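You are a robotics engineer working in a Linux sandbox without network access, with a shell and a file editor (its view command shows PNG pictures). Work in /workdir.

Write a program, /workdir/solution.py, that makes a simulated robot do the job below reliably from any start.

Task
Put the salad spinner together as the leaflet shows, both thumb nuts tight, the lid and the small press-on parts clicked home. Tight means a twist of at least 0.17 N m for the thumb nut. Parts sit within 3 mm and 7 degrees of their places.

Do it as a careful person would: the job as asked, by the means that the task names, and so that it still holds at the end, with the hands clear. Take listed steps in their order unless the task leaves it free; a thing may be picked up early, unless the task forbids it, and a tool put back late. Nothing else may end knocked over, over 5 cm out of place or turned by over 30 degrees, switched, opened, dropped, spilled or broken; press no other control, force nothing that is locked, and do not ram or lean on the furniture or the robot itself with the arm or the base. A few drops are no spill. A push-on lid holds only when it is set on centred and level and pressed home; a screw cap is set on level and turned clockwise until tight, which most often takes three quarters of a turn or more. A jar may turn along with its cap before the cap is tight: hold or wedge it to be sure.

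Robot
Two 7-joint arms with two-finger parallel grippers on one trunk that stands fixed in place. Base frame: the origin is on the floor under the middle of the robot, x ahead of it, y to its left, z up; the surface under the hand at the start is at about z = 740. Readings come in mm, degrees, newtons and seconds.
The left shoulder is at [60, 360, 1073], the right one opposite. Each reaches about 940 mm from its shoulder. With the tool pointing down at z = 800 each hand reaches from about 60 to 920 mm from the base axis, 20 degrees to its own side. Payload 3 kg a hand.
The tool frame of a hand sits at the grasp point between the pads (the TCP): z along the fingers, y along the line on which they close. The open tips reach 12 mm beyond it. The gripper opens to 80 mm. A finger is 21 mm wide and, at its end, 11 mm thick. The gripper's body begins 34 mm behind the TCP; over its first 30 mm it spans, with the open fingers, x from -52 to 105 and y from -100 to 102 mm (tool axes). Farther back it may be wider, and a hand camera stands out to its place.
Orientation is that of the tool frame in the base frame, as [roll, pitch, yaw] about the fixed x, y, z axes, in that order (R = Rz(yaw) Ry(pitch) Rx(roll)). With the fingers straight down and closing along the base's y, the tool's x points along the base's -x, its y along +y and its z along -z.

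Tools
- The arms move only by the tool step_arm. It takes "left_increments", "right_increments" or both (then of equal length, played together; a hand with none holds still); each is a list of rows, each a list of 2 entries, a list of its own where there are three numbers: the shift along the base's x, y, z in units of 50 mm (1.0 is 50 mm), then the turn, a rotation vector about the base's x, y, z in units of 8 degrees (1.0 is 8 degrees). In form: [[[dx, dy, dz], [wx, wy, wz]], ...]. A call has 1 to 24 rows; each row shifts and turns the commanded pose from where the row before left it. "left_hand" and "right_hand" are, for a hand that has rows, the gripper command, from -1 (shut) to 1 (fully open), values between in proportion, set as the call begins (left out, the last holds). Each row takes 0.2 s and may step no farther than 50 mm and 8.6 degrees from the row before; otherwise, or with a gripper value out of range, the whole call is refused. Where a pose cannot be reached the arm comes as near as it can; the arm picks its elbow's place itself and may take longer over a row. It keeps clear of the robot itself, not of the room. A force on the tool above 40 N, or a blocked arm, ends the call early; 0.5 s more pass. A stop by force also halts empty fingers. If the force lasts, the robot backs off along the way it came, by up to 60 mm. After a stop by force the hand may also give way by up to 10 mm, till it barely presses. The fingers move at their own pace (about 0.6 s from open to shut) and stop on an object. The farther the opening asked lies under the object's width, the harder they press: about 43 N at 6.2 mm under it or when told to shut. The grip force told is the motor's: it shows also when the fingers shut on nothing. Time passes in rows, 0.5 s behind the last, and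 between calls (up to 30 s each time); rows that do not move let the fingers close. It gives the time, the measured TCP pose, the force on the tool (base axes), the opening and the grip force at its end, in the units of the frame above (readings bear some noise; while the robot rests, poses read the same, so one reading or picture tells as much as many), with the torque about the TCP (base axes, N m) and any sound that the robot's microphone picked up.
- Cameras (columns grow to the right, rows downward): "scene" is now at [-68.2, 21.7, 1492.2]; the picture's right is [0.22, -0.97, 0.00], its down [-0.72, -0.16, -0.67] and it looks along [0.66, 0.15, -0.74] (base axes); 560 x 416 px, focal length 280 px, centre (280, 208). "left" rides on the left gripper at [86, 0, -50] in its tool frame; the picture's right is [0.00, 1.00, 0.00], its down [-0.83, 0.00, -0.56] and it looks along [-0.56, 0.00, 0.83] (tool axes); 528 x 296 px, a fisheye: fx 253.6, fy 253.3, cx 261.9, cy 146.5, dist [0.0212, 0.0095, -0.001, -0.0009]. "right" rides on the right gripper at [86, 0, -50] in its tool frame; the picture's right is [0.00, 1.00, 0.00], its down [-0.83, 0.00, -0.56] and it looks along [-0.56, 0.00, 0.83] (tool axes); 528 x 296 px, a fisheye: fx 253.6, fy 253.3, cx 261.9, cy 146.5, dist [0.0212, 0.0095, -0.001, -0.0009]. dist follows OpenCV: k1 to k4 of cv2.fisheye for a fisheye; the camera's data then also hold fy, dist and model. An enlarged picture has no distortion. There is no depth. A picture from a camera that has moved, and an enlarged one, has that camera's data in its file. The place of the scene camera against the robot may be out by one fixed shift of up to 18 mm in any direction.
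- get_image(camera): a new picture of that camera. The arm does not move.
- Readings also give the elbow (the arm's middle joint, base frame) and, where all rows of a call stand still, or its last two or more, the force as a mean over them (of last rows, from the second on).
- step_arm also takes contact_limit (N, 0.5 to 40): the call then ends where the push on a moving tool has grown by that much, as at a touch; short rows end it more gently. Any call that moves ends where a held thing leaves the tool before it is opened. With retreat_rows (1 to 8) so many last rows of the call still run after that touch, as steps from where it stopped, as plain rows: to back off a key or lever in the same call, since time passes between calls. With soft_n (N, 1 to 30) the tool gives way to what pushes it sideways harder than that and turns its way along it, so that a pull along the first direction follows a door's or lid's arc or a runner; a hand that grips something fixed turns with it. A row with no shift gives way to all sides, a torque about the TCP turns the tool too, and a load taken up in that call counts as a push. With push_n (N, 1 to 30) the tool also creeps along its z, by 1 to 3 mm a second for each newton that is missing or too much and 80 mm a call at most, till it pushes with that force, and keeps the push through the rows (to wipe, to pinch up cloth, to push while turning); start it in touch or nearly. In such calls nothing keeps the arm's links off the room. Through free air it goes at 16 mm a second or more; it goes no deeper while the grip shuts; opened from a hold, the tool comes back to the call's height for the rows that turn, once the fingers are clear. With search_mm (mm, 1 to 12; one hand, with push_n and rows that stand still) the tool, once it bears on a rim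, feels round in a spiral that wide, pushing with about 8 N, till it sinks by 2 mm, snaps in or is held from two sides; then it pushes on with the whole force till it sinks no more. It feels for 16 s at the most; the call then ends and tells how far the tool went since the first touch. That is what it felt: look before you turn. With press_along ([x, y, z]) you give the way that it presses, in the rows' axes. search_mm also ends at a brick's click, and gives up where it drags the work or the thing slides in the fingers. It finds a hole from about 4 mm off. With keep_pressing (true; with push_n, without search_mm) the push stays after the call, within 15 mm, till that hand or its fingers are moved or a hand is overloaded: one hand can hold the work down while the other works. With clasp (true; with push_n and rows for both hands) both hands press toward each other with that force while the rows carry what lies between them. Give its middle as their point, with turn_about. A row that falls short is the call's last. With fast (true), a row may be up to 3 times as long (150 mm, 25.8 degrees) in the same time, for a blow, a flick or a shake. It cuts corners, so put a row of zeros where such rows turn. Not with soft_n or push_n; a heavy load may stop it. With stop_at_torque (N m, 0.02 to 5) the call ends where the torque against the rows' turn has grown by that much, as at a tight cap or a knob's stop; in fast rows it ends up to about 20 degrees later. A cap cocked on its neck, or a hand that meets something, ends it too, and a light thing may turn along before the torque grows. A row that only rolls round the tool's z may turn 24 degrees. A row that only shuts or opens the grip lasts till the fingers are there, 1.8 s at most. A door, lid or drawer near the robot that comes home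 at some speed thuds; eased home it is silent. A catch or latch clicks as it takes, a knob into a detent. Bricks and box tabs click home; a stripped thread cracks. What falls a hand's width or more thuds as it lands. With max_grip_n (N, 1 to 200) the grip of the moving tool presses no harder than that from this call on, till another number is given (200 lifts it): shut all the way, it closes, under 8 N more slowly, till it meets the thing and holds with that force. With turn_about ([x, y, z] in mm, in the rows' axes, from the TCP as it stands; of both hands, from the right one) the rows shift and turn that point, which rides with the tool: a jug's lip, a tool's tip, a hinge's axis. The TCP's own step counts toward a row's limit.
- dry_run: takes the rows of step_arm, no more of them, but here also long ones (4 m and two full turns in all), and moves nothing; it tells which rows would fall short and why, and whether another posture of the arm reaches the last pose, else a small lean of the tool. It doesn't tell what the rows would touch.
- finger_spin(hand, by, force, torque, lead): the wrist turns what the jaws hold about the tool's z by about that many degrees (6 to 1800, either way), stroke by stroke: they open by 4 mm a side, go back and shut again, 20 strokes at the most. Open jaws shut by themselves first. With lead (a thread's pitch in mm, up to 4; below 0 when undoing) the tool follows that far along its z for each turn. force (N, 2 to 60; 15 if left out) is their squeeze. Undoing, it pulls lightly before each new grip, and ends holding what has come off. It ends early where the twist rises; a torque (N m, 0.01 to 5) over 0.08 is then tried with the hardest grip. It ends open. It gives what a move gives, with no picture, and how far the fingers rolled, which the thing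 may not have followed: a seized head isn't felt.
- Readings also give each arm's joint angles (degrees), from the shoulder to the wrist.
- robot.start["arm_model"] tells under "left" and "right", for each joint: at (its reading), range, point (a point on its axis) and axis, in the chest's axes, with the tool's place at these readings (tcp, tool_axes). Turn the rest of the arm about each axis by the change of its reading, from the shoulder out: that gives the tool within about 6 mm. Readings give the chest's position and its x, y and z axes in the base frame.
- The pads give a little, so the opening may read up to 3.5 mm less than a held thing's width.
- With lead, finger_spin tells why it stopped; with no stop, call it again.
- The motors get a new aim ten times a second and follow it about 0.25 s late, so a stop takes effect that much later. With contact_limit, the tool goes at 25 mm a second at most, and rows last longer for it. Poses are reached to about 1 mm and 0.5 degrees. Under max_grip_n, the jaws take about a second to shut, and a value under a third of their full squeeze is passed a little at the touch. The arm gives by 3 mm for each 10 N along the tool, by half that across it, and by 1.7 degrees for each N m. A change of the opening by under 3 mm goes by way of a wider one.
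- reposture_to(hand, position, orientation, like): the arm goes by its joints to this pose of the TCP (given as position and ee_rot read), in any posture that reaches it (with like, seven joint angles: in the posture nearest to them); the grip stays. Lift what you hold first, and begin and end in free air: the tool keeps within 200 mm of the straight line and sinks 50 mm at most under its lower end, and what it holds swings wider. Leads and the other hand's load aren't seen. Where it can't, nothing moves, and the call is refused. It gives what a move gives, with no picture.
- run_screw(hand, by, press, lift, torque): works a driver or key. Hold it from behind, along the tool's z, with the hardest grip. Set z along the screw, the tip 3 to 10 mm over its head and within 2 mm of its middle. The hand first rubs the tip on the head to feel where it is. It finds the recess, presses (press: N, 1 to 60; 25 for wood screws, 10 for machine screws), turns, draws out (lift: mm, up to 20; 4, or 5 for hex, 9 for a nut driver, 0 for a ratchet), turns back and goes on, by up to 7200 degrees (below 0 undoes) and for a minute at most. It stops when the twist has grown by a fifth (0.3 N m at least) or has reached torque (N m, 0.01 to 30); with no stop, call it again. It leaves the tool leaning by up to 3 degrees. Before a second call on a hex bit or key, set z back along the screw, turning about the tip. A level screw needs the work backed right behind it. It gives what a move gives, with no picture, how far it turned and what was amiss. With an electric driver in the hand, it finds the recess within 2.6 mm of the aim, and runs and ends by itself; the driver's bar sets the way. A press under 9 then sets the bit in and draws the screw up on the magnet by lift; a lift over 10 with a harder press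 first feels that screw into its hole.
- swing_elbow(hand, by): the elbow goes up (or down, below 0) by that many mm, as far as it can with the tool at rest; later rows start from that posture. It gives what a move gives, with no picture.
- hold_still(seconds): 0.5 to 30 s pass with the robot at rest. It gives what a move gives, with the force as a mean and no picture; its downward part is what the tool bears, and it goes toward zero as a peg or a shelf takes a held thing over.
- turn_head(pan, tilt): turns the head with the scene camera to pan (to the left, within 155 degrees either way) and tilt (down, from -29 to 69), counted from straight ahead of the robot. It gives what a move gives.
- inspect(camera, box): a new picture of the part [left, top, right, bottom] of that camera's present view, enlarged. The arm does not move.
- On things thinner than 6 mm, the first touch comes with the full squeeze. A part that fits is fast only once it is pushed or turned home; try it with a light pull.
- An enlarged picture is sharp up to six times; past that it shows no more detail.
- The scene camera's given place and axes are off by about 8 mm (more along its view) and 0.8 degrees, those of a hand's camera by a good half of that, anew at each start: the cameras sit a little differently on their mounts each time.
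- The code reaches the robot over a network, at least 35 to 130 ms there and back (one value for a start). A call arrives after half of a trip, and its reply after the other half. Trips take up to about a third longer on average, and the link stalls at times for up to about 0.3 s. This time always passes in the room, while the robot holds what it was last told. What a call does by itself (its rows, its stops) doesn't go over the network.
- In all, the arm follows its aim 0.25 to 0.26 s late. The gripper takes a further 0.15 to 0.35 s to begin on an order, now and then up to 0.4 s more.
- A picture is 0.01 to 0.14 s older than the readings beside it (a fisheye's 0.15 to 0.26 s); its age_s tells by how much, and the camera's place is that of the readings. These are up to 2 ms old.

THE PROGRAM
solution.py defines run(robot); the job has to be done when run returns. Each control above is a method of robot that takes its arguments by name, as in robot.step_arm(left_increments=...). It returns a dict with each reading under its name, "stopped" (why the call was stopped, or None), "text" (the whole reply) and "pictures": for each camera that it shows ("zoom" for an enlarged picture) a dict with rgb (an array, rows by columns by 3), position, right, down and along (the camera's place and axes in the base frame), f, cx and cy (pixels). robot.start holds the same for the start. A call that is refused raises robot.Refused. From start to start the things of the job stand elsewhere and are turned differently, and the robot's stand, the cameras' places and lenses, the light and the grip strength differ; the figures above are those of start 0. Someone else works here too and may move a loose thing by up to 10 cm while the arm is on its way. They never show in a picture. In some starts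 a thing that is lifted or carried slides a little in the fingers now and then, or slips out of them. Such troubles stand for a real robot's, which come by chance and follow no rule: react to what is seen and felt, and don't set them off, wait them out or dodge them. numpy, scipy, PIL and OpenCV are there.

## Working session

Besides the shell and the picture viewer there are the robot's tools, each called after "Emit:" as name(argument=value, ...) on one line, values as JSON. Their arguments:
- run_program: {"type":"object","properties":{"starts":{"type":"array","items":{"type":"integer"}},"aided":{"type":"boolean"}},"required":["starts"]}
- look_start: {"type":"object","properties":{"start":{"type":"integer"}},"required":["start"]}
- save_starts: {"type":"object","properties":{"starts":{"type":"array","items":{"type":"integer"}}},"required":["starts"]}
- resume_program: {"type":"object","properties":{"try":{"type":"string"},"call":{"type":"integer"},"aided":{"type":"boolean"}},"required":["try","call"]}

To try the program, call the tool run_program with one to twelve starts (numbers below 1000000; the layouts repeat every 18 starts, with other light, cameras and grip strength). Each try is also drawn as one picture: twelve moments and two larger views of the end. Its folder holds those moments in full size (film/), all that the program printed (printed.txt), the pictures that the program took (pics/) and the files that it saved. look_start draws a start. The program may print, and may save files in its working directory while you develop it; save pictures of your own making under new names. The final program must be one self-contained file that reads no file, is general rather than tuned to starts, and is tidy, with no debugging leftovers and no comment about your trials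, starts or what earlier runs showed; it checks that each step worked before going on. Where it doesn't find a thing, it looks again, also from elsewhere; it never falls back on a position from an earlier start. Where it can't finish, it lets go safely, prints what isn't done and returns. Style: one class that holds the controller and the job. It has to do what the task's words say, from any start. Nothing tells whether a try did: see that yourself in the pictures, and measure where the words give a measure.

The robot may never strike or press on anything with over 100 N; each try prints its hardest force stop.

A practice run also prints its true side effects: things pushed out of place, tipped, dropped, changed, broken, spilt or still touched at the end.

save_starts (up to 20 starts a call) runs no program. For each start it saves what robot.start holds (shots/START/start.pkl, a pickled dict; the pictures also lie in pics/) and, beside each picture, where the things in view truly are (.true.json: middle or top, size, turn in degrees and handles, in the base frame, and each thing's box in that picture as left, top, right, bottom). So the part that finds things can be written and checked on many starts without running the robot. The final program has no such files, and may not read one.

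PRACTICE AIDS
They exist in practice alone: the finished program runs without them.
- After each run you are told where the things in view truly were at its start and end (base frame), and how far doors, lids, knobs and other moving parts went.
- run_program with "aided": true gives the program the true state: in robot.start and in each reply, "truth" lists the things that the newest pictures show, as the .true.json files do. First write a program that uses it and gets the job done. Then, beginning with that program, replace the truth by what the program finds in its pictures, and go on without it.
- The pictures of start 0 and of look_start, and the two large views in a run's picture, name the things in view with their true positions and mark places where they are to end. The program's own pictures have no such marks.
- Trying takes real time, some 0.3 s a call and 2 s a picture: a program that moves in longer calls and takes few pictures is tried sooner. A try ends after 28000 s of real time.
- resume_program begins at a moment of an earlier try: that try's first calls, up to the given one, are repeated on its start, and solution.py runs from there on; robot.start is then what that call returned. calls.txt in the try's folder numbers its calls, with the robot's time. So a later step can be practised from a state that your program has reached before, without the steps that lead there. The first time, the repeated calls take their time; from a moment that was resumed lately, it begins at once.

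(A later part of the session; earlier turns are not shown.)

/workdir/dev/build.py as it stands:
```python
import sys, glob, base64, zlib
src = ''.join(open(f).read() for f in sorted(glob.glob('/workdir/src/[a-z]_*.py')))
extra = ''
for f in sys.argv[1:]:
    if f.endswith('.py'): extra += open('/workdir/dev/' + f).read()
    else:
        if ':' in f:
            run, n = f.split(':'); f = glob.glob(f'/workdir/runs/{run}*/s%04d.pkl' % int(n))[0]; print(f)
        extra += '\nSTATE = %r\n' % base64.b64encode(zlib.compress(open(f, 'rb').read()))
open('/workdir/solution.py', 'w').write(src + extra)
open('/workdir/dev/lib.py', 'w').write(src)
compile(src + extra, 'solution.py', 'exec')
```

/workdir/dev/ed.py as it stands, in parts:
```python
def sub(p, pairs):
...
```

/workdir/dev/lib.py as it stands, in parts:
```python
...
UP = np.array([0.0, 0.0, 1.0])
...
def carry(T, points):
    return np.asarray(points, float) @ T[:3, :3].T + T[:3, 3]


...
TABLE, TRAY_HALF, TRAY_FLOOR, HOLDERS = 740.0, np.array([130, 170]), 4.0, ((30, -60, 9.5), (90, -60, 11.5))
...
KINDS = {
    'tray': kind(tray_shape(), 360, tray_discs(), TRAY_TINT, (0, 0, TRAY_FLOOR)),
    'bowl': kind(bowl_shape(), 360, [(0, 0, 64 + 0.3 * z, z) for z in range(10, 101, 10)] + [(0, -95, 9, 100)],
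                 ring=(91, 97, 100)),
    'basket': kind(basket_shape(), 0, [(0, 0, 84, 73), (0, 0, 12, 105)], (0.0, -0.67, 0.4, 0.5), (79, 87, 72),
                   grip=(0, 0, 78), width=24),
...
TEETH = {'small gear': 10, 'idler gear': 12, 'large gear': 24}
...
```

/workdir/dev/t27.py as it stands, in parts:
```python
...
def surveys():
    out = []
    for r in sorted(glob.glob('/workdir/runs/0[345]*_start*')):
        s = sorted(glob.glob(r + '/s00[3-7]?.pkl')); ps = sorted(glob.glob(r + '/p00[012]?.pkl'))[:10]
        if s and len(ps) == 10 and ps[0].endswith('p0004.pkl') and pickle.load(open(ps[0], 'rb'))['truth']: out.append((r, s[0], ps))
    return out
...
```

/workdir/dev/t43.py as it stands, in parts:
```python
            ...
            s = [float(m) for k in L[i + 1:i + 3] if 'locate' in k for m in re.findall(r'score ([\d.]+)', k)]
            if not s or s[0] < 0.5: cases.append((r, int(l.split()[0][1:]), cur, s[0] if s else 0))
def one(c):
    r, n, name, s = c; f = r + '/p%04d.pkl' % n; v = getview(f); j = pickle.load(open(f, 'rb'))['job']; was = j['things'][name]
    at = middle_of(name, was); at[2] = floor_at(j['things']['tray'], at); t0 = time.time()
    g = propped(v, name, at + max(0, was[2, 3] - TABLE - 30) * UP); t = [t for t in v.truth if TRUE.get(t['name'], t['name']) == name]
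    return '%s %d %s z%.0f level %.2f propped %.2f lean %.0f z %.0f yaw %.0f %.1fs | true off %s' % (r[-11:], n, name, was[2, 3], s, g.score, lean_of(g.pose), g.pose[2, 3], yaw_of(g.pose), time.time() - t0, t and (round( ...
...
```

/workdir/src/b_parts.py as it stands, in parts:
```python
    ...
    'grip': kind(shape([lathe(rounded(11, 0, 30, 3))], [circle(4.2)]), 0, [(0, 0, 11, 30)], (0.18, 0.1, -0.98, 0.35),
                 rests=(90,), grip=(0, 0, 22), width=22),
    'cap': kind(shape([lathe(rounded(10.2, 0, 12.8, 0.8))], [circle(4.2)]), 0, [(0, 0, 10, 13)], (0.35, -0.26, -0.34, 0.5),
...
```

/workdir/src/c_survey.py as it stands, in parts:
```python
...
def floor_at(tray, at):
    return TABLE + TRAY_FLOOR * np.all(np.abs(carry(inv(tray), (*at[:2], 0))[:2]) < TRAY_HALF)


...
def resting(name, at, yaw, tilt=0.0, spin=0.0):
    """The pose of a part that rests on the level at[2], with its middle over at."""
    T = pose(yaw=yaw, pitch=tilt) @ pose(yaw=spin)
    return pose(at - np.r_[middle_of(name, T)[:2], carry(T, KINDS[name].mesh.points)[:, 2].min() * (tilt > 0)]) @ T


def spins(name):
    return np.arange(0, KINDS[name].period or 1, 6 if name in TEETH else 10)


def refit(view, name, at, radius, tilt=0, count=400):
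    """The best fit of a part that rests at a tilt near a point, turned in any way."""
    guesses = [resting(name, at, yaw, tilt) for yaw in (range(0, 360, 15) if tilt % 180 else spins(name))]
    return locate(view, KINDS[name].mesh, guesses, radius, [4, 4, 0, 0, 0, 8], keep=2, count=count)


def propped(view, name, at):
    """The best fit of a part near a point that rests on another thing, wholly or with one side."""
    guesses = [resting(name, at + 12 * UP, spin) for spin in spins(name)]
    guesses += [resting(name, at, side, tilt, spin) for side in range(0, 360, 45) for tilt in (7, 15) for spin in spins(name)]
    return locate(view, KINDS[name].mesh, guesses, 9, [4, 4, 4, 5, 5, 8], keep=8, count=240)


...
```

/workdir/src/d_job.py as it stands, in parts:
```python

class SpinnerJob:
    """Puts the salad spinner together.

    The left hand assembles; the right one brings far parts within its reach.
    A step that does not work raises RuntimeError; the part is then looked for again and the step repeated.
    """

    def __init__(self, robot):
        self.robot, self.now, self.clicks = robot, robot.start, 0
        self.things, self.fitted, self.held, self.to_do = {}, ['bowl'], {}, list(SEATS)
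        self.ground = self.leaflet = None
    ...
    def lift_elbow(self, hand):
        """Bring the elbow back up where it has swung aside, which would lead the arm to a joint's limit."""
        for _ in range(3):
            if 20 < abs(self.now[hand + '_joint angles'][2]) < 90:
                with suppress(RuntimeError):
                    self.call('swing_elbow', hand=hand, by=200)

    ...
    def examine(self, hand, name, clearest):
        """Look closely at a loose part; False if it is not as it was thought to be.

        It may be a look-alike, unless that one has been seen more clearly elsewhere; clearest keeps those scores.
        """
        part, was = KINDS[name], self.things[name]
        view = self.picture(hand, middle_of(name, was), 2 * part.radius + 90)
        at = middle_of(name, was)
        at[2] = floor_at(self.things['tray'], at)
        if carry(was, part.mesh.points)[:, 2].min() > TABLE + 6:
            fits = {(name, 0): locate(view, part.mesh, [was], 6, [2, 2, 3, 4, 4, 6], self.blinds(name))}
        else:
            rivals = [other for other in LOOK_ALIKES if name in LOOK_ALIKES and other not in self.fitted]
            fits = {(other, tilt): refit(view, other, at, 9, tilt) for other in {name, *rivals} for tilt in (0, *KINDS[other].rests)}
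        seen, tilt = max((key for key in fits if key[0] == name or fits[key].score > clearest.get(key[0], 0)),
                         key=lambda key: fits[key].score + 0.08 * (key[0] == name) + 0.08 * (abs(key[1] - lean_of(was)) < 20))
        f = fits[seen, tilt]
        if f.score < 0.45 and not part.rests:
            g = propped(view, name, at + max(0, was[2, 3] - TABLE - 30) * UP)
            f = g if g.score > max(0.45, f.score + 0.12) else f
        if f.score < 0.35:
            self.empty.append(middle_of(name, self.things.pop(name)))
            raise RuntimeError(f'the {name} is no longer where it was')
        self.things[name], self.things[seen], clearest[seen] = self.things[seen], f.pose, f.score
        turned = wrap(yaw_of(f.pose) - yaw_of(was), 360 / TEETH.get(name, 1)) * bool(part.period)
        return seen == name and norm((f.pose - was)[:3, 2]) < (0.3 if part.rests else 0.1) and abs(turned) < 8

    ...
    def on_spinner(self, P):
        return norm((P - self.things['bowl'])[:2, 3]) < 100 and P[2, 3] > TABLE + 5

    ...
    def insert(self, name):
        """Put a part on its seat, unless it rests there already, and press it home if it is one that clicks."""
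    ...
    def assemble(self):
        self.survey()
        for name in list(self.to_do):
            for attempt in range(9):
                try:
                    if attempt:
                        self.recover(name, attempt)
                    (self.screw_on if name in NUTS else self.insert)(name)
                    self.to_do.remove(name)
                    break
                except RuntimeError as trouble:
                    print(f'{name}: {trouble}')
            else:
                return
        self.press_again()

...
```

```bash
cd /workdir && cat > /tmp/e5.py <<'EOF'
import sys; sys.path.insert(0, '/workdir/dev')
from ed import sub
sub('c_survey.py', [
("carry(T, KINDS[name].mesh.points)[:, 2].min() * (tilt > 0)]) @ T", "carry(T, KINDS[name].mesh.points)[:, 2].min(initial=0)]) @ T"),
("6 if name in TEETH else 10)\n\n\ndef refit", "6 if name in TEETH or KINDS[name].radius > 60 else 10)\n\n\ndef refit"),
])
sub('d_job.py', [
("        at[2] = floor_at(self.things['tray'], at)\n        if carry(was", "        at[2] = was[2, 3] if self.on_spinner(was) else floor_at(self.things['tray'], at)\n        if carry(was"),
("propped(view, name, at + max(0, was[2, 3] - TABLE - 30) * UP)", "propped(view, name, at)"),
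])
EOF
python /tmp/e5.py && python dev/build.py && cd dev && python - <<'EOF'
s=open('t43.py').read()
s=s.replace("at[2] = floor_at(j['things']['tray'], at); t0", "at[2] = was[2, 3] if was[2, 3] > 748 else floor_at(j['things']['tray'], at); s = refit(v, name, at, 9).score; t0").replace("at + max(0, was[2, 3] - TABLE - 30) * UP", "at").replace("s[0] < 0.5", "0.1 < s[0] < 0.6").replace("if not s or ", "if s and ")
open('t43.py','w').write(s)
EOF
export OMP_NUM_THREADS=1 OPENBLAS_NUM_THREADS=1; timeout 300 python t43.py
```

```text
046_start21 141 small gear z740 level 0.58 propped 0.58 lean 1 z 741 yaw -16 4.4s | true off (1, 0, 93.0)
046_start21 319 cover z744 level 0.82 propped 0.81 lean 0 z 744 yaw -136 7.3s | true off (16, 0, -136.0)
046_start25 112 small gear z740 level 0.52 propped 0.53 lean 5 z 741 yaw -113 4.6s | true off (1, 0, 68.0)
046_start25 154 idler gear z744 level 0.59 propped 0.61 lean 1 z 744 yaw -73 0.9s | true off (1, 0, -13.0)
046_start28 315 cover z744 level 0.54 propped 0.79 lean 4 z 750 yaw -91 7.7s | true off (18, 4, -91.0)
046_start33 123 small gear z744 level 0.58 propped 0.61 lean 4 z 744 yaw -118 5.4s | true off (1, 0, -118.0)
047_start35 182 idler gear z744 level 0.59 propped 0.61 lean 1 z 744 yaw -36 0.8s | true off (1, 0, 54.0)
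047_start35 199 idler gear z744 level 0.59 propped 0.61 lean 1 z 744 yaw -170 0.9s | true off (1, 0, 40.0)
047_start36 172 small gear z740 level 0.55 propped 0.56 lean 4 z 741 yaw 159 5.2s | true off (0, 0, -21.0)
047_start36 193 small gear z744 level 0.58 propped 0.59 lean 2 z 744 yaw -70 5.3s | true off (0, 0, -70.0)
047_start36 321 idler gear z740 level 0.59 propped 0.62 lean 2 z 740 yaw 157 1.0s | true off (1, 0, 67.0)
047_start42 130 small gear z740 level 0.56 propped 0.56 lean 6 z 741 yaw 37 4.4s | true off (1, 0, 37.0)
047_start44 236 idler gear z744 level 0.58 propped 0.58 lean 1 z 744 yaw -111 1.0s | true off (0, 0, -141.0)
047_start46 92 basket z740 level 0.14 propped 0.16 lean 1 z 752 yaw 0 0.3s | true off (72, 0, 172.0)
047_start46 181 small gear z740 level 0.55 propped 0.62 lean 2 z 739 yaw 179 4.9s | true off (1, 0, 179.0)
047_start50 252 idler gear z740 level 0.59 propped 0.62 lean 1 z 740 yaw 19 0.9s | true off (0, 0, -131.0)
048_start56 90 basket z750 level 0.68 propped 0.48 lean 2 z 751 yaw -42 0.2s | true off (1, 1, -45.0)
048_start56 144 small gear z740 level 0.59 propped 0.61 lean 1 z 740 yaw -67 4.3s | true off (0, 0, -67.0)
048_start56 260 cover z744 level 0.76 propped 0.55 lean 3 z 747 yaw -114 6.7s | true off (16, 0, -114.0)
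048_start57 274 small gear z744 level 0.59 propped 0.66 lean 3 z 744 yaw -52 4.1s | true off (2, 0, 128.0)
048_start57 819 crank z861 level 0.26 propped 0.43 lean 13 z 876 yaw -134 4.6s | true off (17, 20, -142.0)
048_start58 333 idler gear z740 level 0.52 propped 0.57 lean 3 z 740 yaw 49 0.8s | true off (1, 0, 139.0)
048_start61 157 small gear z744 level 0.54 propped 0.57 lean 3 z 743 yaw 73 4.1s | true off (1, 0, 73.0)
048_start61 201 idler gear z744 level 0.55 propped 0.58 lean 1 z 743 yaw 0 0.8s | true off (0, 0, -30.0)
048_start61 219 idler gear z845 level 0.51 propped 0.53 lean 0 z 844 yaw 89 0.8s | true off (1, 0, 29.0)
048_start61 254 large gear z740 level 0.56 propped 0.63 lean 0 z 739 yaw -2 1.9s | true off (1, 0, -78.0)
048_start63 96 basket z740 level 0.16 propped 0.19 lean 6 z 740 yaw -180 0.2s | true off (79, 0, -81.0)
048_start63 180 small gear z740 level 0.56 propped 0.59 lean 2 z 740 yaw 11 4.3s | true off (2, 0, -170.0)
048_start64 199 small gear z740 level 0.59 propped 0.63 lean 2 z 740 yaw 22 4.2s | true off (1, 0, -158.0)
050_start78 617 large gear z744 level 0.31 propped 0.62 lean 12 z 750 yaw -102 2.0s | true off (4, 11, 167.0)
050_start78 729 idler gear z744 level 0.56 propped 0.59 lean 1 z 744 yaw 1 0.8s | true off (2, 0, -89.0)
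050_start78 759 idler gear z744 level 0.54 propped 0.53 lean 1 z 744 yaw 151 0.7s | true off (2, 0, -90.0)
050_start78 796 idler gear z744 level 0.42 propped 0.42 lean 2 z 744 yaw -92 0.8s | true off (2, 0, -92.0)
```

```bash
cd /workdir && cat > /tmp/e6.py <<'EOF'
import sys; sys.path.insert(0, '/workdir/dev')
from ed import sub
sub('b_parts.py', [("rests=(90,), grip=(0, 0, 22), width=22)", "rests=(90, 180), grip=(0, 0, 22), width=22)")])
sub('d_job.py', [
("if f.score < 0.45 and not part.rests:", "if f.score < 0.56 and not part.rests:"),
("                except RuntimeError as trouble:\n                    print(f'{name}", "                except TROUBLES as trouble:\n                    print(f'{name}"),
("        except RuntimeError as trouble:\n            print(trouble)", "        except TROUBLES as trouble:\n            print(trouble)"),
("            with suppress(RuntimeError):\n                last_step()", "            with suppress(*TROUBLES):\n                last_step()"),
("\n\nclass SpinnerJob:", "\n\n# ---------------------------------------------------------------- the controller and the job\n\nTROUBLES = (RuntimeError, LookupError, ValueError)\n\n\nclass SpinnerJob:"),
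])
EOF
python /tmp/e6.py && python dev/build.py && cd dev && export OMP_NUM_THREADS=1 OPENBLAS_NUM_THREADS=1; timeout 100 python t13.py 0 | grep -E "FAIL|SHOVE|\[" ; timeout 60 python t41.py | grep crank | cut -c1-30; sed -i "s#runs/0\[345\]\*_start#runs/04[678]*_start#" t27.py; timeout 330 python t27.py > /tmp/t27.out; wc -l /tmp/t27.out; grep -E "MISS|WRONG" /tmp/t27.out
```

```text
1 bush=>0(6) basket=>-24(2) idler gear:r24 large gear:r0 cover=>24(2) nut 1:r-32 button:r0 SHOVE95/95[1s] crank:l-24 cap:l-32 grip:r0 9s
5 bush:l16 basket=>-8(1) idler gear:l16(19)[12s] nut 1:r0 nut 2:l24 stopper:r0 crank=>0(7) 18s
6 basket=>-8(1) lid=>24(6) small gear:l24 large gear:r0 cover=>8(1) nut 1:r-24 SHOVE95/95[4s] crank:l-40 8s
14 SHOVE95/95[1s] basket=>-8(1) SHOVE95/95[1s] cover=>30(4) nut 1:r0 crank:r0 cap:r-32 grip:r-32 6s
15 basket=>30(3) small gear:l30(11)[5s] cover=>24(2) nut 1:r0 stopper:l-48 SHOVE95/95[5s] crank:l-16 grip:l-16 14s
crank 108.0 2.5 0:7 30:3 60:-6
crank -162.0 11.5 0:6 30:3 60:
23 /tmp/t27.out
```

```bash
cd /workdir && python dev/build.py && cp -r src src_051; tail -2 solution.py
```

```text
def run(robot):
    SpinnerJob(robot).run()
```

Emit:
run_program(starts=[84,85,86,87,94,95,96,97,98,99,100,101])

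```text
start 84: the program ran to its end; ended at 1098 s after 661 calls; force stops 0; side effects: none; picture: runs/051_start84/film.png
truly, at the start (base frame, mm): spinner bowl middle [576.0, 221.0, 790.0], turned -96.0 degrees; pivot bush middle [552.0, 42.0, 748.0], turned 1.0 degrees; spinner basket middle [823.0, 555.0, 792.0], turned -100.0 degrees; small gear middle [624.0, -104.0, 749.0], turned 179.0 degrees; idler gear middle [780.0, 55.0, 745.0], turned -95.0 degrees; large gear middle [757.0, -320.0, 764.0], turned 23.0 degrees; gear cover middle [745.0, -114.0, 758.0], turned -90.0 degrees; spinner crank middle [764.0, 166.0, 753.0], turned -93.0 degrees; spinner lid middle [606.0, 492.0, 778.0], turned -94.0 degrees; thumb nut middle [452.0, -177.0, 747.0], turned -73.0 degrees; thumb nut middle [836.0, 32.0, 747.0], turned 88.0 degrees; brake button middle [500.0, -334.0, 751.0], turned 72.0 degrees; drain stopper middle [715.0, 111.0, 751.0], turned 19.0 degrees; axle cap middle [523.0, -47.0, 750.0], turned 154.0 degrees; spinner grip middle [644.0, -160.0, 759.0], turned 52.0 degrees; gear tray middle [645.0, -114.0, 749.0], turned -90.0 degrees
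truly, at the end (base frame, mm): spinner bowl middle [565.0, 215.0, 790.0], turned -99.0 degrees; pivot bush middle [569.0, 214.0, 756.0], turned -43.0 degrees; spinner basket middle [569.0, 214.0, 802.0], turned -128.0 degrees; small gear middle [569.0, 214.0, 850.0], turned -128.0 degrees; idler gear middle [586.0, 193.0, 850.0], turned -36.0 degrees; large gear middle [560.0, 157.0, 869.0], turned -106.0 degrees; gear cover middle [559.0, 200.0, 859.0], turned -99.0 degrees; spinner crank middle [575.0, 153.0, 891.0], turned -16.0 degrees; spinner lid middle [569.0, 214.0, 866.0], turned -99.0 degrees; thumb nut middle [520.0, 197.0, 868.0], turned 102.0 degrees; thumb nut middle [577.0, 265.0, 868.0], turned 19.0 degrees; brake button middle [569.0, 213.0, 871.0], turned -48.0 degrees; drain stopper middle [509.0, 259.0, 847.0], turned 38.0 degrees; axle cap middle [560.0, 157.0, 901.0], turned 133.0 degrees; spinner grip middle [595.0, 147.0, 900.0], turned -79.0 degrees; red napkin middle [616.0, -646.0, 762.0]
The salad spinner is put together.

start 85: the program ran to its end; ended at 1052 s after 611 calls; force stops 0; side effects: none; picture: runs/051_start85/film.png
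truly, at the start (base frame, mm): spinner bowl middle [574.0, 295.0, 790.0], turned -97.0 degrees; pivot bush middle [605.0, -163.0, 748.0], turned 7.0 degrees; spinner basket middle [775.0, 627.0, 792.0], turned 7.0 degrees; small gear middle [643.0, -34.0, 749.0], turned 88.0 degrees; idler gear middle [646.0, 51.0, 749.0], turned -174.0 degrees; large gear middle [804.0, 183.0, 764.0], turned 76.0 degrees; gear cover middle [745.0, -14.0, 758.0], turned -90.0 degrees; spinner crank middle [783.0, 312.0, 753.0], turned -36.0 degrees; spinner lid middle [552.0, 540.0, 778.0], turned 90.0 degrees; thumb nut middle [713.0, 230.0, 747.0], turned -6.0 degrees; thumb nut middle [548.0, 141.0, 747.0], turned -84.0 degrees; brake button middle [571.0, -211.0, 751.0], turned -153.0 degrees; drain stopper middle [664.0, 162.0, 751.0], turned -2.0 degrees; axle cap middle [458.0, -54.0, 746.0], turned 144.0 degrees; spinner grip middle [640.0, 90.0, 759.0], turned 37.0 degrees; gear tray middle [645.0, -14.0, 749.0], turned -90.0 degrees
truly, at the end (base frame, mm): spinner bowl middle [551.0, 286.0, 790.0], turned -100.0 degrees; pivot bush middle [556.0, 285.0, 756.0], turned -98.0 degrees; spinner basket middle [555.0, 285.0, 802.0], turned -15.0 degrees; small gear middle [555.0, 285.0, 850.0], turned -105.0 degrees; idler gear middle [573.0, 264.0, 850.0], turned -170.0 degrees; large gear middle [546.0, 228.0, 869.0], turned 96.0 degrees; gear cover middle [546.0, 273.0, 859.0], turned -99.0 degrees; spinner crank middle [562.0, 230.0, 891.0], turned 6.0 degrees; spinner lid middle [556.0, 285.0, 866.0], turned -100.0 degrees; thumb nut middle [565.0, 337.0, 868.0], turned -76.0 degrees; thumb nut middle [506.0, 269.0, 868.0], turned 71.0 degrees; brake button middle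 [556.0, 286.0, 871.0], turned -104.0 degrees; drain stopper middle [497.0, 331.0, 847.0], turned 43.0 degrees; axle cap middle [546.0, 228.0, 902.0], turned 116.0 degrees; spinner grip middle [583.0, 232.0, 900.0], turned -59.0 degrees; red napkin middle [616.0, -546.0, 762.0]
The salad spinner is put together.

start 86: the program ran to its end; ended at 1437 s after 864 calls; force stops 0; side effects: none; picture: runs/051_start86/film.png
truly, at the start (base frame, mm): spinner bowl middle [654.0, 146.0, 790.0], turned 173.0 degrees; pivot bush middle [792.0, 100.0, 748.0], turned -165.0 degrees; spinner basket middle [837.0, 514.0, 792.0], turned 86.0 degrees; small gear middle [474.0, 94.0, 745.0], turned 68.0 degrees; idler gear middle [642.0, -1.0, 745.0], turned -131.0 degrees; large gear middle [631.0, -144.0, 768.0], turned 41.0 degrees; gear cover middle [745.0, -164.0, 758.0], turned -90.0 degrees; spinner crank middle [515.0, -353.0, 753.0], turned 79.0 degrees; spinner lid middle [585.0, 416.0, 778.0], turned -106.0 degrees; thumb nut middle [706.0, -357.0, 747.0], turned -124.0 degrees; thumb nut middle [545.0, -127.0, 751.0], turned 61.0 degrees; brake button middle [572.0, -4.0, 751.0], turned -64.0 degrees; drain stopper middle [499.0, -137.0, 755.0], turned -13.0 degrees; axle cap middle [464.0, -237.0, 746.0], turned 89.0 degrees; spinner grip middle [827.0, -147.0, 755.0], turned 1.0 degrees; gear tray middle [645.0, -164.0, 749.0], turned -90.0 degrees
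truly, at the end (base frame, mm): spinner bowl middle [647.0, 243.0, 790.0], turned 170.0 degrees; pivot bush middle [646.0, 239.0, 756.0], turned 23.0 degrees; spinner basket middle [646.0, 239.0, 802.0], turned 76.0 degrees; small gear middle [646.0, 239.0, 850.0], turned -104.0 degrees; idler gear middle [624.0, 223.0, 850.0], turned -95.0 degrees; large gear middle [590.0, 251.0, 869.0], turned -18.0 degrees; gear cover middle [634.0, 250.0, 859.0], turned 167.0 degrees; spinner crank middle [584.0, 237.0, 891.0], turned -109.0 degrees; spinner lid middle [646.0, 239.0, 866.0], turned 167.0 degrees; thumb nut middle [633.0, 289.0, 868.0], turned -26.0 degrees; thumb nut middle [697.0, 227.0, 868.0], turned -66.0 degrees; brake button middle [647.0, 239.0, 871.0], turned -116.0 degrees; drain stopper middle [695.0, 295.0, 847.0], turned -14.0 degrees; axle cap middle [590.0, 252.0, 901.0], turned -64.0 degrees; spinner grip middle [578.0, 217.0, 900.0], turned -64.0 degrees; red napkin middle [616.0, -696.0, 762.0]
basket: the basket slipped out of the fingers
nut 2: the nut 2 is no longer where it was
cap: the cap was not gripped
The salad spinner is put together.

start 87: the program ran to its end; ended at 1203 s after 665 calls; force stops 0; side effects: none; picture: runs/051_start87/film.png
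truly, at the start (base frame, mm): spinner bowl middle [665.0, 255.0, 790.0], turned -89.0 degrees; pivot bush middle [612.0, -79.0, 752.0], turned -75.0 degrees; spinner basket middle [879.0, 643.0, 792.0], turned 171.0 degrees; small gear middle [673.0, -173.0, 749.0], turned -118.0 degrees; idler gear middle [581.0, -151.0, 749.0], turned -70.0 degrees; large gear middle [710.0, 6.0, 768.0], turned -90.0 degrees; gear cover middle [795.0, -64.0, 758.0], turned -90.0 degrees; spinner crank middle [876.0, 310.0, 753.0], turned 62.0 degrees; spinner lid middle [630.0, 483.0, 778.0], turned -99.0 degrees; thumb nut middle [598.0, -220.0, 747.0], turned 49.0 degrees; thumb nut middle [689.0, -68.0, 751.0], turned -81.0 degrees; brake button middle [499.0, 22.0, 751.0], turned 66.0 degrees; drain stopper middle [688.0, 125.0, 751.0], turned 160.0 degrees; axle cap middle [672.0, -109.0, 750.0], turned -24.0 degrees; spinner grip middle [852.0, 136.0, 755.0], turned -80.0 degrees; gear tray middle [695.0, -64.0, 749.0], turned -90.0 degrees
truly, at the end (base frame, mm): spinner bowl middle [650.0, 242.0, 790.0], turned -98.0 degrees; pivot bush middle [654.0, 241.0, 756.0], turned -64.0 degrees; spinner basket middle [653.0, 241.0, 802.0], turned -77.0 degrees; small gear middle [654.0, 241.0, 850.0], turned 15.0 degrees; idler gear middle [672.0, 221.0, 850.0], turned -110.0 degrees; large gear middle [646.0, 184.0, 869.0], turned -95.0 degrees; gear cover middle [643.0, 227.0, 859.0], turned -98.0 degrees; spinner crank middle [662.0, 183.0, 891.0], turned -5.0 degrees; spinner lid middle [654.0, 242.0, 866.0], turned -98.0 degrees; thumb nut middle [605.0, 224.0, 868.0], turned -153.0 degrees; thumb nut middle [661.0, 293.0, 868.0], turned 100.0 degrees; brake button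 middle [653.0, 241.0, 871.0], turned 135.0 degrees; drain stopper middle [594.0, 286.0, 847.0], turned 105.0 degrees; axle cap middle [646.0, 184.0, 902.0], turned -44.0 degrees; spinner grip middle [683.0, 181.0, 900.0], turned -64.0 degrees; red napkin middle [666.0, -596.0, 762.0]
basket: the basket slipped out of the fingers
The salad spinner is put together.

start 94: the program ran to its end; ended at 1120 s after 691 calls; force stops 0; side effects: none; picture: runs/051_start94/film.png
truly, at the start (base frame, mm): spinner bowl middle [710.0, 198.0, 790.0], turned 175.0 degrees; pivot bush middle [623.0, -35.0, 752.0], turned -3.0 degrees; spinner basket middle [846.0, 476.0, 792.0], turned 8.0 degrees; small gear middle [550.0, -39.0, 749.0], turned -173.0 degrees; idler gear middle [607.0, -301.0, 745.0], turned 139.0 degrees; large gear middle [532.0, 280.0, 764.0], turned -124.0 degrees; gear cover middle [745.0, -114.0, 758.0], turned -90.0 degrees; spinner crank middle [505.0, 75.0, 753.0], turned -112.0 degrees; spinner lid middle [615.0, 449.0, 778.0], turned -94.0 degrees; thumb nut middle [616.0, 29.0, 747.0], turned -9.0 degrees; thumb nut middle [621.0, -152.0, 751.0], turned 21.0 degrees; brake button middle [507.0, -130.0, 755.0], turned 90.0 degrees; drain stopper middle [662.0, -310.0, 751.0], turned 20.0 degrees; axle cap middle [663.0, -32.0, 750.0], turned -177.0 degrees; spinner grip middle [514.0, -184.0, 759.0], turned 65.0 degrees; gear tray middle [645.0, -114.0, 749.0], turned -90.0 degrees
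truly, at the end (base frame, mm): spinner bowl middle [714.0, 210.0, 790.0], turned 177.0 degrees; pivot bush middle [713.0, 207.0, 756.0], turned -16.0 degrees; spinner basket middle [714.0, 207.0, 802.0], turned -12.0 degrees; small gear middle [714.0, 207.0, 850.0], turned -12.0 degrees; idler gear middle [695.0, 187.0, 850.0], turned 25.0 degrees; large gear middle [656.0, 210.0, 869.0], turned -80.0 degrees; gear cover middle [700.0, 215.0, 859.0], turned 177.0 degrees; spinner crank middle [659.0, 194.0, 891.0], turned -80.0 degrees; spinner lid middle [714.0, 206.0, 866.0], turned 177.0 degrees; thumb nut middle [693.0, 254.0, 868.0], turned 52.0 degrees; thumb nut middle [766.0, 203.0, 868.0], turned -94.0 degrees; brake button middle [714.0, 206.0, 871.0], turned 120.0 degrees; drain stopper middle [753.0, 270.0, 847.0], turned -94.0 degrees; axle cap middle [656.0, 209.0, 902.0], turned -125.0 degrees; spinner grip middle [663.0, 174.0, 900.0], turned 151.0 degrees; red napkin middle [616.0, -646.0, 762.0]
The salad spinner is put together.

start 95: the program ran to its end; ended at 1194 s after 669 calls; force stops 0; side effects: none; picture: runs/051_start95/film.png
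truly, at the start (base frame, mm): spinner bowl middle [754.0, 299.0, 790.0], turned 4.0 degrees; pivot bush middle [608.0, 305.0, 748.0], turned -163.0 degrees; spinner basket middle [812.0, 621.0, 792.0], turned -28.0 degrees; small gear middle [554.0, 144.0, 745.0], turned 12.0 degrees; idler gear middle [499.0, -106.0, 749.0], turned 119.0 degrees; large gear middle [660.0, 56.0, 768.0], turned -90.0 degrees; gear cover middle [745.0, -14.0, 758.0], turned -90.0 degrees; spinner crank middle [610.0, -177.0, 753.0], turned -164.0 degrees; spinner lid middle [566.0, 539.0, 778.0], turned -82.0 degrees; thumb nut middle [575.0, -252.0, 747.0], turned -130.0 degrees; thumb nut middle [759.0, 153.0, 747.0], turned -135.0 degrees; brake button middle [540.0, 8.0, 755.0], turned -144.0 degrees; drain stopper middle [700.0, -211.0, 751.0], turned -48.0 degrees; axle cap middle [568.0, 221.0, 746.0], turned 178.0 degrees; spinner grip middle [547.0, 95.0, 759.0], turned 42.0 degrees; gear tray middle [645.0, -14.0, 749.0], turned -90.0 degrees
truly, at the end (base frame, mm): spinner bowl middle [743.0, 283.0, 790.0], turned 2.0 degrees; pivot bush middle [742.0, 287.0, 756.0], turned 134.0 degrees; spinner basket middle [742.0, 287.0, 802.0], turned -25.0 degrees; small gear middle [741.0, 287.0, 850.0], turned -26.0 degrees; idler gear middle [760.0, 308.0, 850.0], turned -175.0 degrees; large gear middle [801.0, 289.0, 869.0], turned -93.0 degrees; gear cover middle [757.0, 280.0, 859.0], turned 2.0 degrees; spinner crank middle [785.0, 290.0, 891.0], turned 177.0 degrees; spinner lid middle [743.0, 287.0, 866.0], turned 2.0 degrees; thumb nut middle [768.0, 242.0, 868.0], turned -30.0 degrees; thumb nut middle [691.0, 285.0, 868.0], turned -50.0 degrees; brake button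 middle [742.0, 287.0, 871.0], turned -62.0 degrees; drain stopper middle [710.0, 220.0, 847.0], turned -167.0 degrees; axle cap middle [801.0, 289.0, 902.0], turned -49.0 degrees; spinner grip middle [764.0, 290.0, 900.0], turned 39.0 degrees; red napkin middle [616.0, -547.0, 762.0]
bush: the bush slipped out of the fingers
The salad spinner is put together.

start 96: the program ran to its end; ended at 1162 s after 675 calls; force stops 0; side effects: none; picture: runs/051_start96/film.png
truly, at the start (base frame, mm): spinner bowl middle [595.0, 236.0, 790.0], turned -90.0 degrees; pivot bush middle [744.0, 162.0, 748.0], turned -112.0 degrees; spinner basket middle [815.0, 575.0, 792.0], turned -79.0 degrees; small gear middle [456.0, 255.0, 745.0], turned 37.0 degrees; idler gear middle [625.0, -15.0, 749.0], turned -89.0 degrees; large gear middle [615.0, -262.0, 764.0], turned 167.0 degrees; gear cover middle [745.0, -64.0, 758.0], turned -90.0 degrees; spinner crank middle [847.0, 62.0, 753.0], turned -127.0 degrees; spinner lid middle [585.0, 471.0, 778.0], turned -175.0 degrees; thumb nut middle [733.0, -176.0, 751.0], turned 92.0 degrees; thumb nut middle [606.0, 111.0, 747.0], turned -78.0 degrees; brake button middle [462.0, 29.0, 751.0], turned 52.0 degrees; drain stopper middle [521.0, -250.0, 751.0], turned -83.0 degrees; axle cap middle [516.0, -67.0, 750.0], turned 107.0 degrees; spinner grip middle [508.0, 92.0, 755.0], turned -82.0 degrees; gear tray middle [645.0, -64.0, 749.0], turned -90.0 degrees
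truly, at the end (base frame, mm): spinner bowl middle [613.0, 266.0, 790.0], turned -100.0 degrees; pivot bush middle [617.0, 265.0, 756.0], turned -121.0 degrees; spinner basket middle [616.0, 265.0, 802.0], turned -123.0 degrees; small gear middle [616.0, 265.0, 850.0], turned 58.0 degrees; idler gear middle [634.0, 244.0, 850.0], turned -37.0 degrees; large gear middle [606.0, 209.0, 869.0], turned 117.0 degrees; gear cover middle [606.0, 251.0, 859.0], turned -101.0 degrees; spinner crank middle [620.0, 216.0, 891.0], turned 27.0 degrees; spinner lid middle [616.0, 265.0, 866.0], turned -100.0 degrees; thumb nut middle [567.0, 250.0, 868.0], turned -132.0 degrees; thumb nut middle [626.0, 317.0, 868.0], turned -93.0 degrees; brake button middle [616.0, 265.0, 871.0], turned 44.0 degrees; drain stopper middle [558.0, 312.0, 847.0], turned -94.0 degrees; axle cap middle [606.0, 208.0, 902.0], turned 84.0 degrees; spinner grip middle [639.0, 225.0, 900.0], turned -167.0 degrees; red napkin middle [616.0, -596.0, 762.0]
small gear: the fingers met something on their way to the small gear
The salad spinner is put together.

start 97: the program ran to its end; ended at 1421 s after 786 calls; force stops 0; side effects: none; picture: runs/051_start97/film.png
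truly, at the start (base frame, mm): spinner bowl middle [666.0, 236.0, 790.0], turned -91.0 degrees; pivot bush middle [507.0, -103.0, 748.0], turned -21.0 degrees; spinner basket middle [882.0, 593.0, 792.0], turned 150.0 degrees; small gear middle [636.0, 95.0, 745.0], turned 68.0 degrees; idler gear middle [688.0, 36.0, 749.0], turned -13.0 degrees; large gear middle [828.0, 247.0, 764.0], turned -78.0 degrees; gear cover middle [795.0, -72.0, 758.0], turned -91.0 degrees; spinner crank middle [833.0, 156.0, 753.0], turned -130.0 degrees; spinner lid middle [581.0, 517.0, 778.0], turned -135.0 degrees; thumb nut middle [596.0, -246.0, 747.0], turned 7.0 degrees; thumb nut middle [611.0, 49.0, 751.0], turned 91.0 degrees; brake button middle [531.0, 116.0, 751.0], turned 90.0 degrees; drain stopper middle [592.0, -116.0, 755.0], turned -138.0 degrees; axle cap middle [584.0, 101.0, 746.0], turned 64.0 degrees; spinner grip middle [700.0, -106.0, 759.0], turned 150.0 degrees; gear tray middle [695.0, -70.0, 749.0], turned -91.0 degrees
truly, at the end (base frame, mm): spinner bowl middle [654.0, 223.0, 790.0], turned -89.0 degrees; pivot bush middle [659.0, 223.0, 756.0], turned -25.0 degrees; spinner basket middle [659.0, 222.0, 802.0], turned 107.0 degrees; small gear middle [659.0, 222.0, 850.0], turned 108.0 degrees; idler gear middle [680.0, 205.0, 850.0], turned 29.0 degrees; large gear middle [660.0, 165.0, 869.0], turned -3.0 degrees; gear cover middle [651.0, 207.0, 859.0], turned -90.0 degrees; spinner crank middle [676.0, 164.0, 891.0], turned -3.0 degrees; spinner lid middle [659.0, 223.0, 866.0], turned -89.0 degrees; thumb nut middle [658.0, 275.0, 868.0], turned 131.0 degrees; thumb nut middle [613.0, 198.0, 868.0], turned -85.0 degrees; brake button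 middle [659.0, 222.0, 871.0], turned -99.0 degrees; drain stopper middle [592.0, 257.0, 847.0], turned -145.0 degrees; axle cap middle [660.0, 165.0, 902.0], turned -143.0 degrees; spinner grip middle [697.0, 163.0, 900.0], turned 47.0 degrees; red napkin middle [666.0, -597.0, 762.0]
small gear: the small gear does not go home
idler gear: the idler gear is no longer where it was
The salad spinner is put together.

start 98: the program ran to its end; ended at 1185 s after 679 calls; force stops 0; side effects: none; picture: runs/051_start98/film.png
truly, at the start (base frame, mm): spinner bowl middle [570.0, 177.0, 790.0], turned -94.0 degrees; pivot bush middle [464.0, -139.0, 748.0], turned 108.0 degrees; spinner basket middle [816.0, 557.0, 792.0], turned 148.0 degrees; small gear middle [536.0, -5.0, 745.0], turned -116.0 degrees; idler gear middle [652.0, -259.0, 749.0], turned -141.0 degrees; large gear middle [745.0, 159.0, 764.0], turned -147.0 degrees; gear cover middle [745.0, -164.0, 758.0], turned -90.0 degrees; spinner crank middle [814.0, 61.0, 753.0], turned 118.0 degrees; spinner lid middle [576.0, 446.0, 778.0], turned -4.0 degrees; thumb nut middle [746.0, 82.0, 747.0], turned -123.0 degrees; thumb nut middle [549.0, -375.0, 747.0], turned 100.0 degrees; brake button middle [468.0, -42.0, 751.0], turned 30.0 degrees; drain stopper middle [581.0, -313.0, 751.0], turned 9.0 degrees; axle cap middle [702.0, -382.0, 746.0], turned -112.0 degrees; spinner grip middle [840.0, -79.0, 755.0], turned 78.0 degrees; gear tray middle [645.0, -164.0, 749.0], turned -90.0 degrees
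truly, at the end (base frame, mm): spinner bowl middle [555.0, 168.0, 790.0], turned -96.0 degrees; pivot bush middle [559.0, 168.0, 756.0], turned 158.0 degrees; spinner basket middle [558.0, 168.0, 802.0], turned 98.0 degrees; small gear middle [558.0, 168.0, 850.0], turned -82.0 degrees; idler gear middle [578.0, 148.0, 850.0], turned -122.0 degrees; large gear middle [554.0, 110.0, 869.0], turned -85.0 degrees; gear cover middle [550.0, 154.0, 859.0], turned -95.0 degrees; spinner crank middle [570.0, 112.0, 891.0], turned 5.0 degrees; spinner lid middle [559.0, 168.0, 866.0], turned -95.0 degrees; thumb nut middle [563.0, 220.0, 868.0], turned 110.0 degrees; thumb nut middle [511.0, 148.0, 868.0], turned 148.0 degrees; brake button middle [558.0, 169.0, 871.0], turned 7.0 degrees; drain stopper middle [496.0, 208.0, 847.0], turned -29.0 degrees; axle cap middle [554.0, 110.0, 901.0], turned 109.0 degrees; spinner grip middle [591.0, 113.0, 900.0], turned 120.0 degrees; red napkin middle [616.0, -697.0, 762.0]
The salad spinner is put together.

start 99: the program ran to its end; ended at 1212 s after 696 calls; force stops 0; side effects: none; picture: runs/051_start99/film.png
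truly, at the start (base frame, mm): spinner bowl middle [594.0, 254.0, 790.0], turned -92.0 degrees; pivot bush middle [647.0, 109.0, 748.0], turned -77.0 degrees; spinner basket middle [835.0, 613.0, 792.0], turned -85.0 degrees; small gear middle [741.0, -238.0, 745.0], turned -170.0 degrees; idler gear middle [512.0, 114.0, 745.0], turned 116.0 degrees; large gear middle [820.0, 224.0, 764.0], turned 60.0 degrees; gear cover middle [745.0, -64.0, 758.0], turned -90.0 degrees; spinner crank middle [641.0, -131.0, 757.0], turned -113.0 degrees; spinner lid middle [599.0, 503.0, 778.0], turned -105.0 degrees; thumb nut middle [735.0, 237.0, 747.0], turned -80.0 degrees; thumb nut middle [538.0, -240.0, 747.0], turned -10.0 degrees; brake button middle [462.0, -177.0, 751.0], turned -175.0 degrees; drain stopper middle [703.0, 122.0, 751.0], turned 40.0 degrees; axle cap middle [509.0, -105.0, 750.0], turned -177.0 degrees; spinner grip middle [857.0, 84.0, 755.0], turned -152.0 degrees; gear tray middle [645.0, -64.0, 749.0], turned -90.0 degrees
truly, at the end (base frame, mm): spinner bowl middle [593.0, 260.0, 790.0], turned -98.0 degrees; pivot bush middle [597.0, 260.0, 756.0], turned -44.0 degrees; spinner basket middle [597.0, 260.0, 802.0], turned -112.0 degrees; small gear middle [597.0, 260.0, 850.0], turned -112.0 degrees; idler gear middle [615.0, 239.0, 850.0], turned -102.0 degrees; large gear middle [590.0, 203.0, 869.0], turned 80.0 degrees; gear cover middle [588.0, 245.0, 859.0], turned -98.0 degrees; spinner crank middle [605.0, 200.0, 891.0], turned -10.0 degrees; spinner lid middle [597.0, 260.0, 866.0], turned -97.0 degrees; thumb nut middle [604.0, 312.0, 868.0], turned -121.0 degrees; thumb nut middle [548.0, 242.0, 868.0], turned -180.0 degrees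; brake button middle [598.0, 259.0, 871.0], turned 175.0 degrees; drain stopper middle [536.0, 303.0, 847.0], turned 58.0 degrees; axle cap middle [589.0, 203.0, 901.0], turned 164.0 degrees; spinner grip middle [626.0, 196.0, 900.0], turned -117.0 degrees; red napkin middle [616.0, -596.0, 762.0]
bush: the spinner is no longer where it was
The salad spinner is put together.

start 100: the program ran to its end; ended at 1358 s after 846 calls; force stops 0; side effects: none; picture: runs/051_start100/film.png
truly, at the start (base frame, mm): spinner bowl middle [600.0, 138.0, 790.0], turned 176.0 degrees; pivot bush middle [416.0, -276.0, 748.0], turned -129.0 degrees; spinner basket middle [769.0, 542.0, 792.0], turned 170.0 degrees; small gear middle [421.0, 119.0, 745.0], turned 179.0 degrees; idler gear middle [795.0, -2.0, 745.0], turned 57.0 degrees; large gear middle [763.0, 97.0, 764.0], turned 75.0 degrees; gear cover middle [695.0, -164.0, 758.0], turned -90.0 degrees; spinner crank middle [795.0, -115.0, 753.0], turned -120.0 degrees; spinner lid middle [499.0, 447.0, 778.0], turned 162.0 degrees; thumb nut middle [544.0, -72.0, 751.0], turned 120.0 degrees; thumb nut middle [413.0, -118.0, 747.0], turned -129.0 degrees; brake button middle [719.0, -56.0, 755.0], turned 16.0 degrees; drain stopper middle [453.0, -330.0, 751.0], turned -132.0 degrees; axle cap middle [625.0, -329.0, 746.0], turned 7.0 degrees; spinner grip middle [631.0, -275.0, 759.0], turned -173.0 degrees; gear tray middle [595.0, -164.0, 749.0], turned -90.0 degrees
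truly, at the end (base frame, mm): spinner bowl middle [599.0, 149.0, 790.0], turned 177.0 degrees; pivot bush middle [599.0, 145.0, 756.0], turned -85.0 degrees; spinner basket middle [599.0, 144.0, 802.0], turned 140.0 degrees; small gear middle [599.0, 144.0, 850.0], turned -129.0 degrees; idler gear middle [580.0, 125.0, 850.0], turned 24.0 degrees; large gear middle [542.0, 148.0, 869.0], turned 98.0 degrees; gear cover middle [585.0, 152.0, 859.0], turned 177.0 degrees; spinner crank middle [543.0, 132.0, 891.0], turned -83.0 degrees; spinner lid middle [599.0, 145.0, 866.0], turned 177.0 degrees; thumb nut middle [651.0, 143.0, 868.0], turned -110.0 degrees; thumb nut middle [577.0, 192.0, 868.0], turned -35.0 degrees; brake button middle [599.0, 144.0, 871.0], turned 43.0 degrees; drain stopper middle [637.0, 209.0, 847.0], turned -178.0 degrees; axle cap middle [541.0, 148.0, 901.0], turned -165.0 degrees; spinner grip middle [546.0, 111.0, 900.0], turned 32.0 degrees; red napkin middle [566.0, -696.0, 762.0]
crank: the crank is no longer where it was
The salad spinner is put together.

start 101: the program ran to its end; ended at 1283 s after 762 calls; force stops 0; side effects: none; picture: runs/051_start101/film.png
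truly, at the start (base frame, mm): spinner bowl middle [677.0, 218.0, 790.0], turned 3.0 degrees; pivot bush middle [509.0, -178.0, 752.0], turned -166.0 degrees; spinner basket middle [784.0, 561.0, 792.0], turned 80.0 degrees; small gear middle [434.0, 237.0, 745.0], turned -46.0 degrees; idler gear middle [434.0, 173.0, 745.0], turned -96.0 degrees; large gear middle [805.0, -32.0, 764.0], turned -165.0 degrees; gear cover middle [695.0, -114.0, 758.0], turned -90.0 degrees; spinner crank middle [425.0, 100.0, 753.0], turned 174.0 degrees; spinner lid middle [532.0, 480.0, 778.0], turned 22.0 degrees; thumb nut middle [617.0, -142.0, 751.0], turned -163.0 degrees; thumb nut middle [409.0, -119.0, 747.0], turned 90.0 degrees; brake button middle [788.0, -154.0, 751.0], turned 114.0 degrees; drain stopper middle [664.0, -231.0, 755.0], turned 9.0 degrees; axle cap middle [473.0, -268.0, 746.0], turned -130.0 degrees; spinner grip middle [587.0, -282.0, 755.0], turned 16.0 degrees; gear tray middle [595.0, -114.0, 749.0], turned -90.0 degrees
truly, at the end (base frame, mm): spinner bowl middle [691.0, 192.0, 790.0], turned -3.0 degrees; pivot bush middle [692.0, 196.0, 756.0], turned 75.0 degrees; spinner basket middle [693.0, 196.0, 802.0], turned 77.0 degrees; small gear middle [693.0, 195.0, 850.0], turned -13.0 degrees; idler gear middle [711.0, 216.0, 850.0], turned -99.0 degrees; large gear middle [750.0, 193.0, 869.0], turned -170.0 degrees; gear cover middle [707.0, 187.0, 859.0], turned -3.0 degrees; spinner crank middle [766.0, 195.0, 891.0], turned 10.0 degrees; spinner lid middle [692.0, 196.0, 866.0], turned -3.0 degrees; thumb nut middle [640.0, 199.0, 868.0], turned 80.0 degrees; thumb nut middle [713.0, 149.0, 868.0], turned -51.0 degrees; brake button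 middle [693.0, 195.0, 871.0], turned 31.0 degrees; drain stopper middle [653.0, 132.0, 847.0], turned -118.0 degrees; axle cap middle [750.0, 193.0, 902.0], turned 122.0 degrees; spinner grip middle [786.0, 199.0, 900.0], turned -97.0 degrees; red napkin middle [566.0, -646.0, 762.0]
small gear: the small gear slipped out of the fingers
small gear: the small gear slipped out of the fingers
small gear: the small gear slipped out of the fingers
small gear: the small gear slipped out of the fingers
The salad spinner is put together.
```

```bash
cd /workdir && cp solution.py solution_051.py && ls runs/051_start101/film | tr '\n' ' '; python - <<'EOF'
import cv2, numpy as np, glob
out=[]
for s in (84,85,86,87,94,95,96,97,98,99,100,101):
    f=sorted(glob.glob(f'/workdir/runs/051_start{s}/pics/*_zoom.png'), key=lambda p:int(p.split('/')[-1].split('_')[0]))[-1]
    im=cv2.resize(cv2.imread(f),(330,330)); cv2.putText(im,str(s),(3,16),0,0.6,(0,255,255),2); out.append(im)
cv2.imwrite('/workdir/v/end.png', np.vstack([np.hstack(out[i:i+4]) for i in (0,4,8)]))
EOF
grep inspect runs/051_start101/calls.txt | awk '$1>100 && $1<330 {printf "%s ", $1}'
```

```text
00_0s.png 01_36s.png 02_84s.png 03_157s.png 04_225s.png 05_314s.png 06_404s.png 07_567s.png 08_784s.png 09_969s.png 10_1136s.png 11_1283s.png 103 108 111 123 132 136 143 154 162 168 175 187 191 206 209 211 213 219 222 224 226 228 230 233 237 254 256 258 260 263 265 267 269 271 273 279 283 295 303 311 324 
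```

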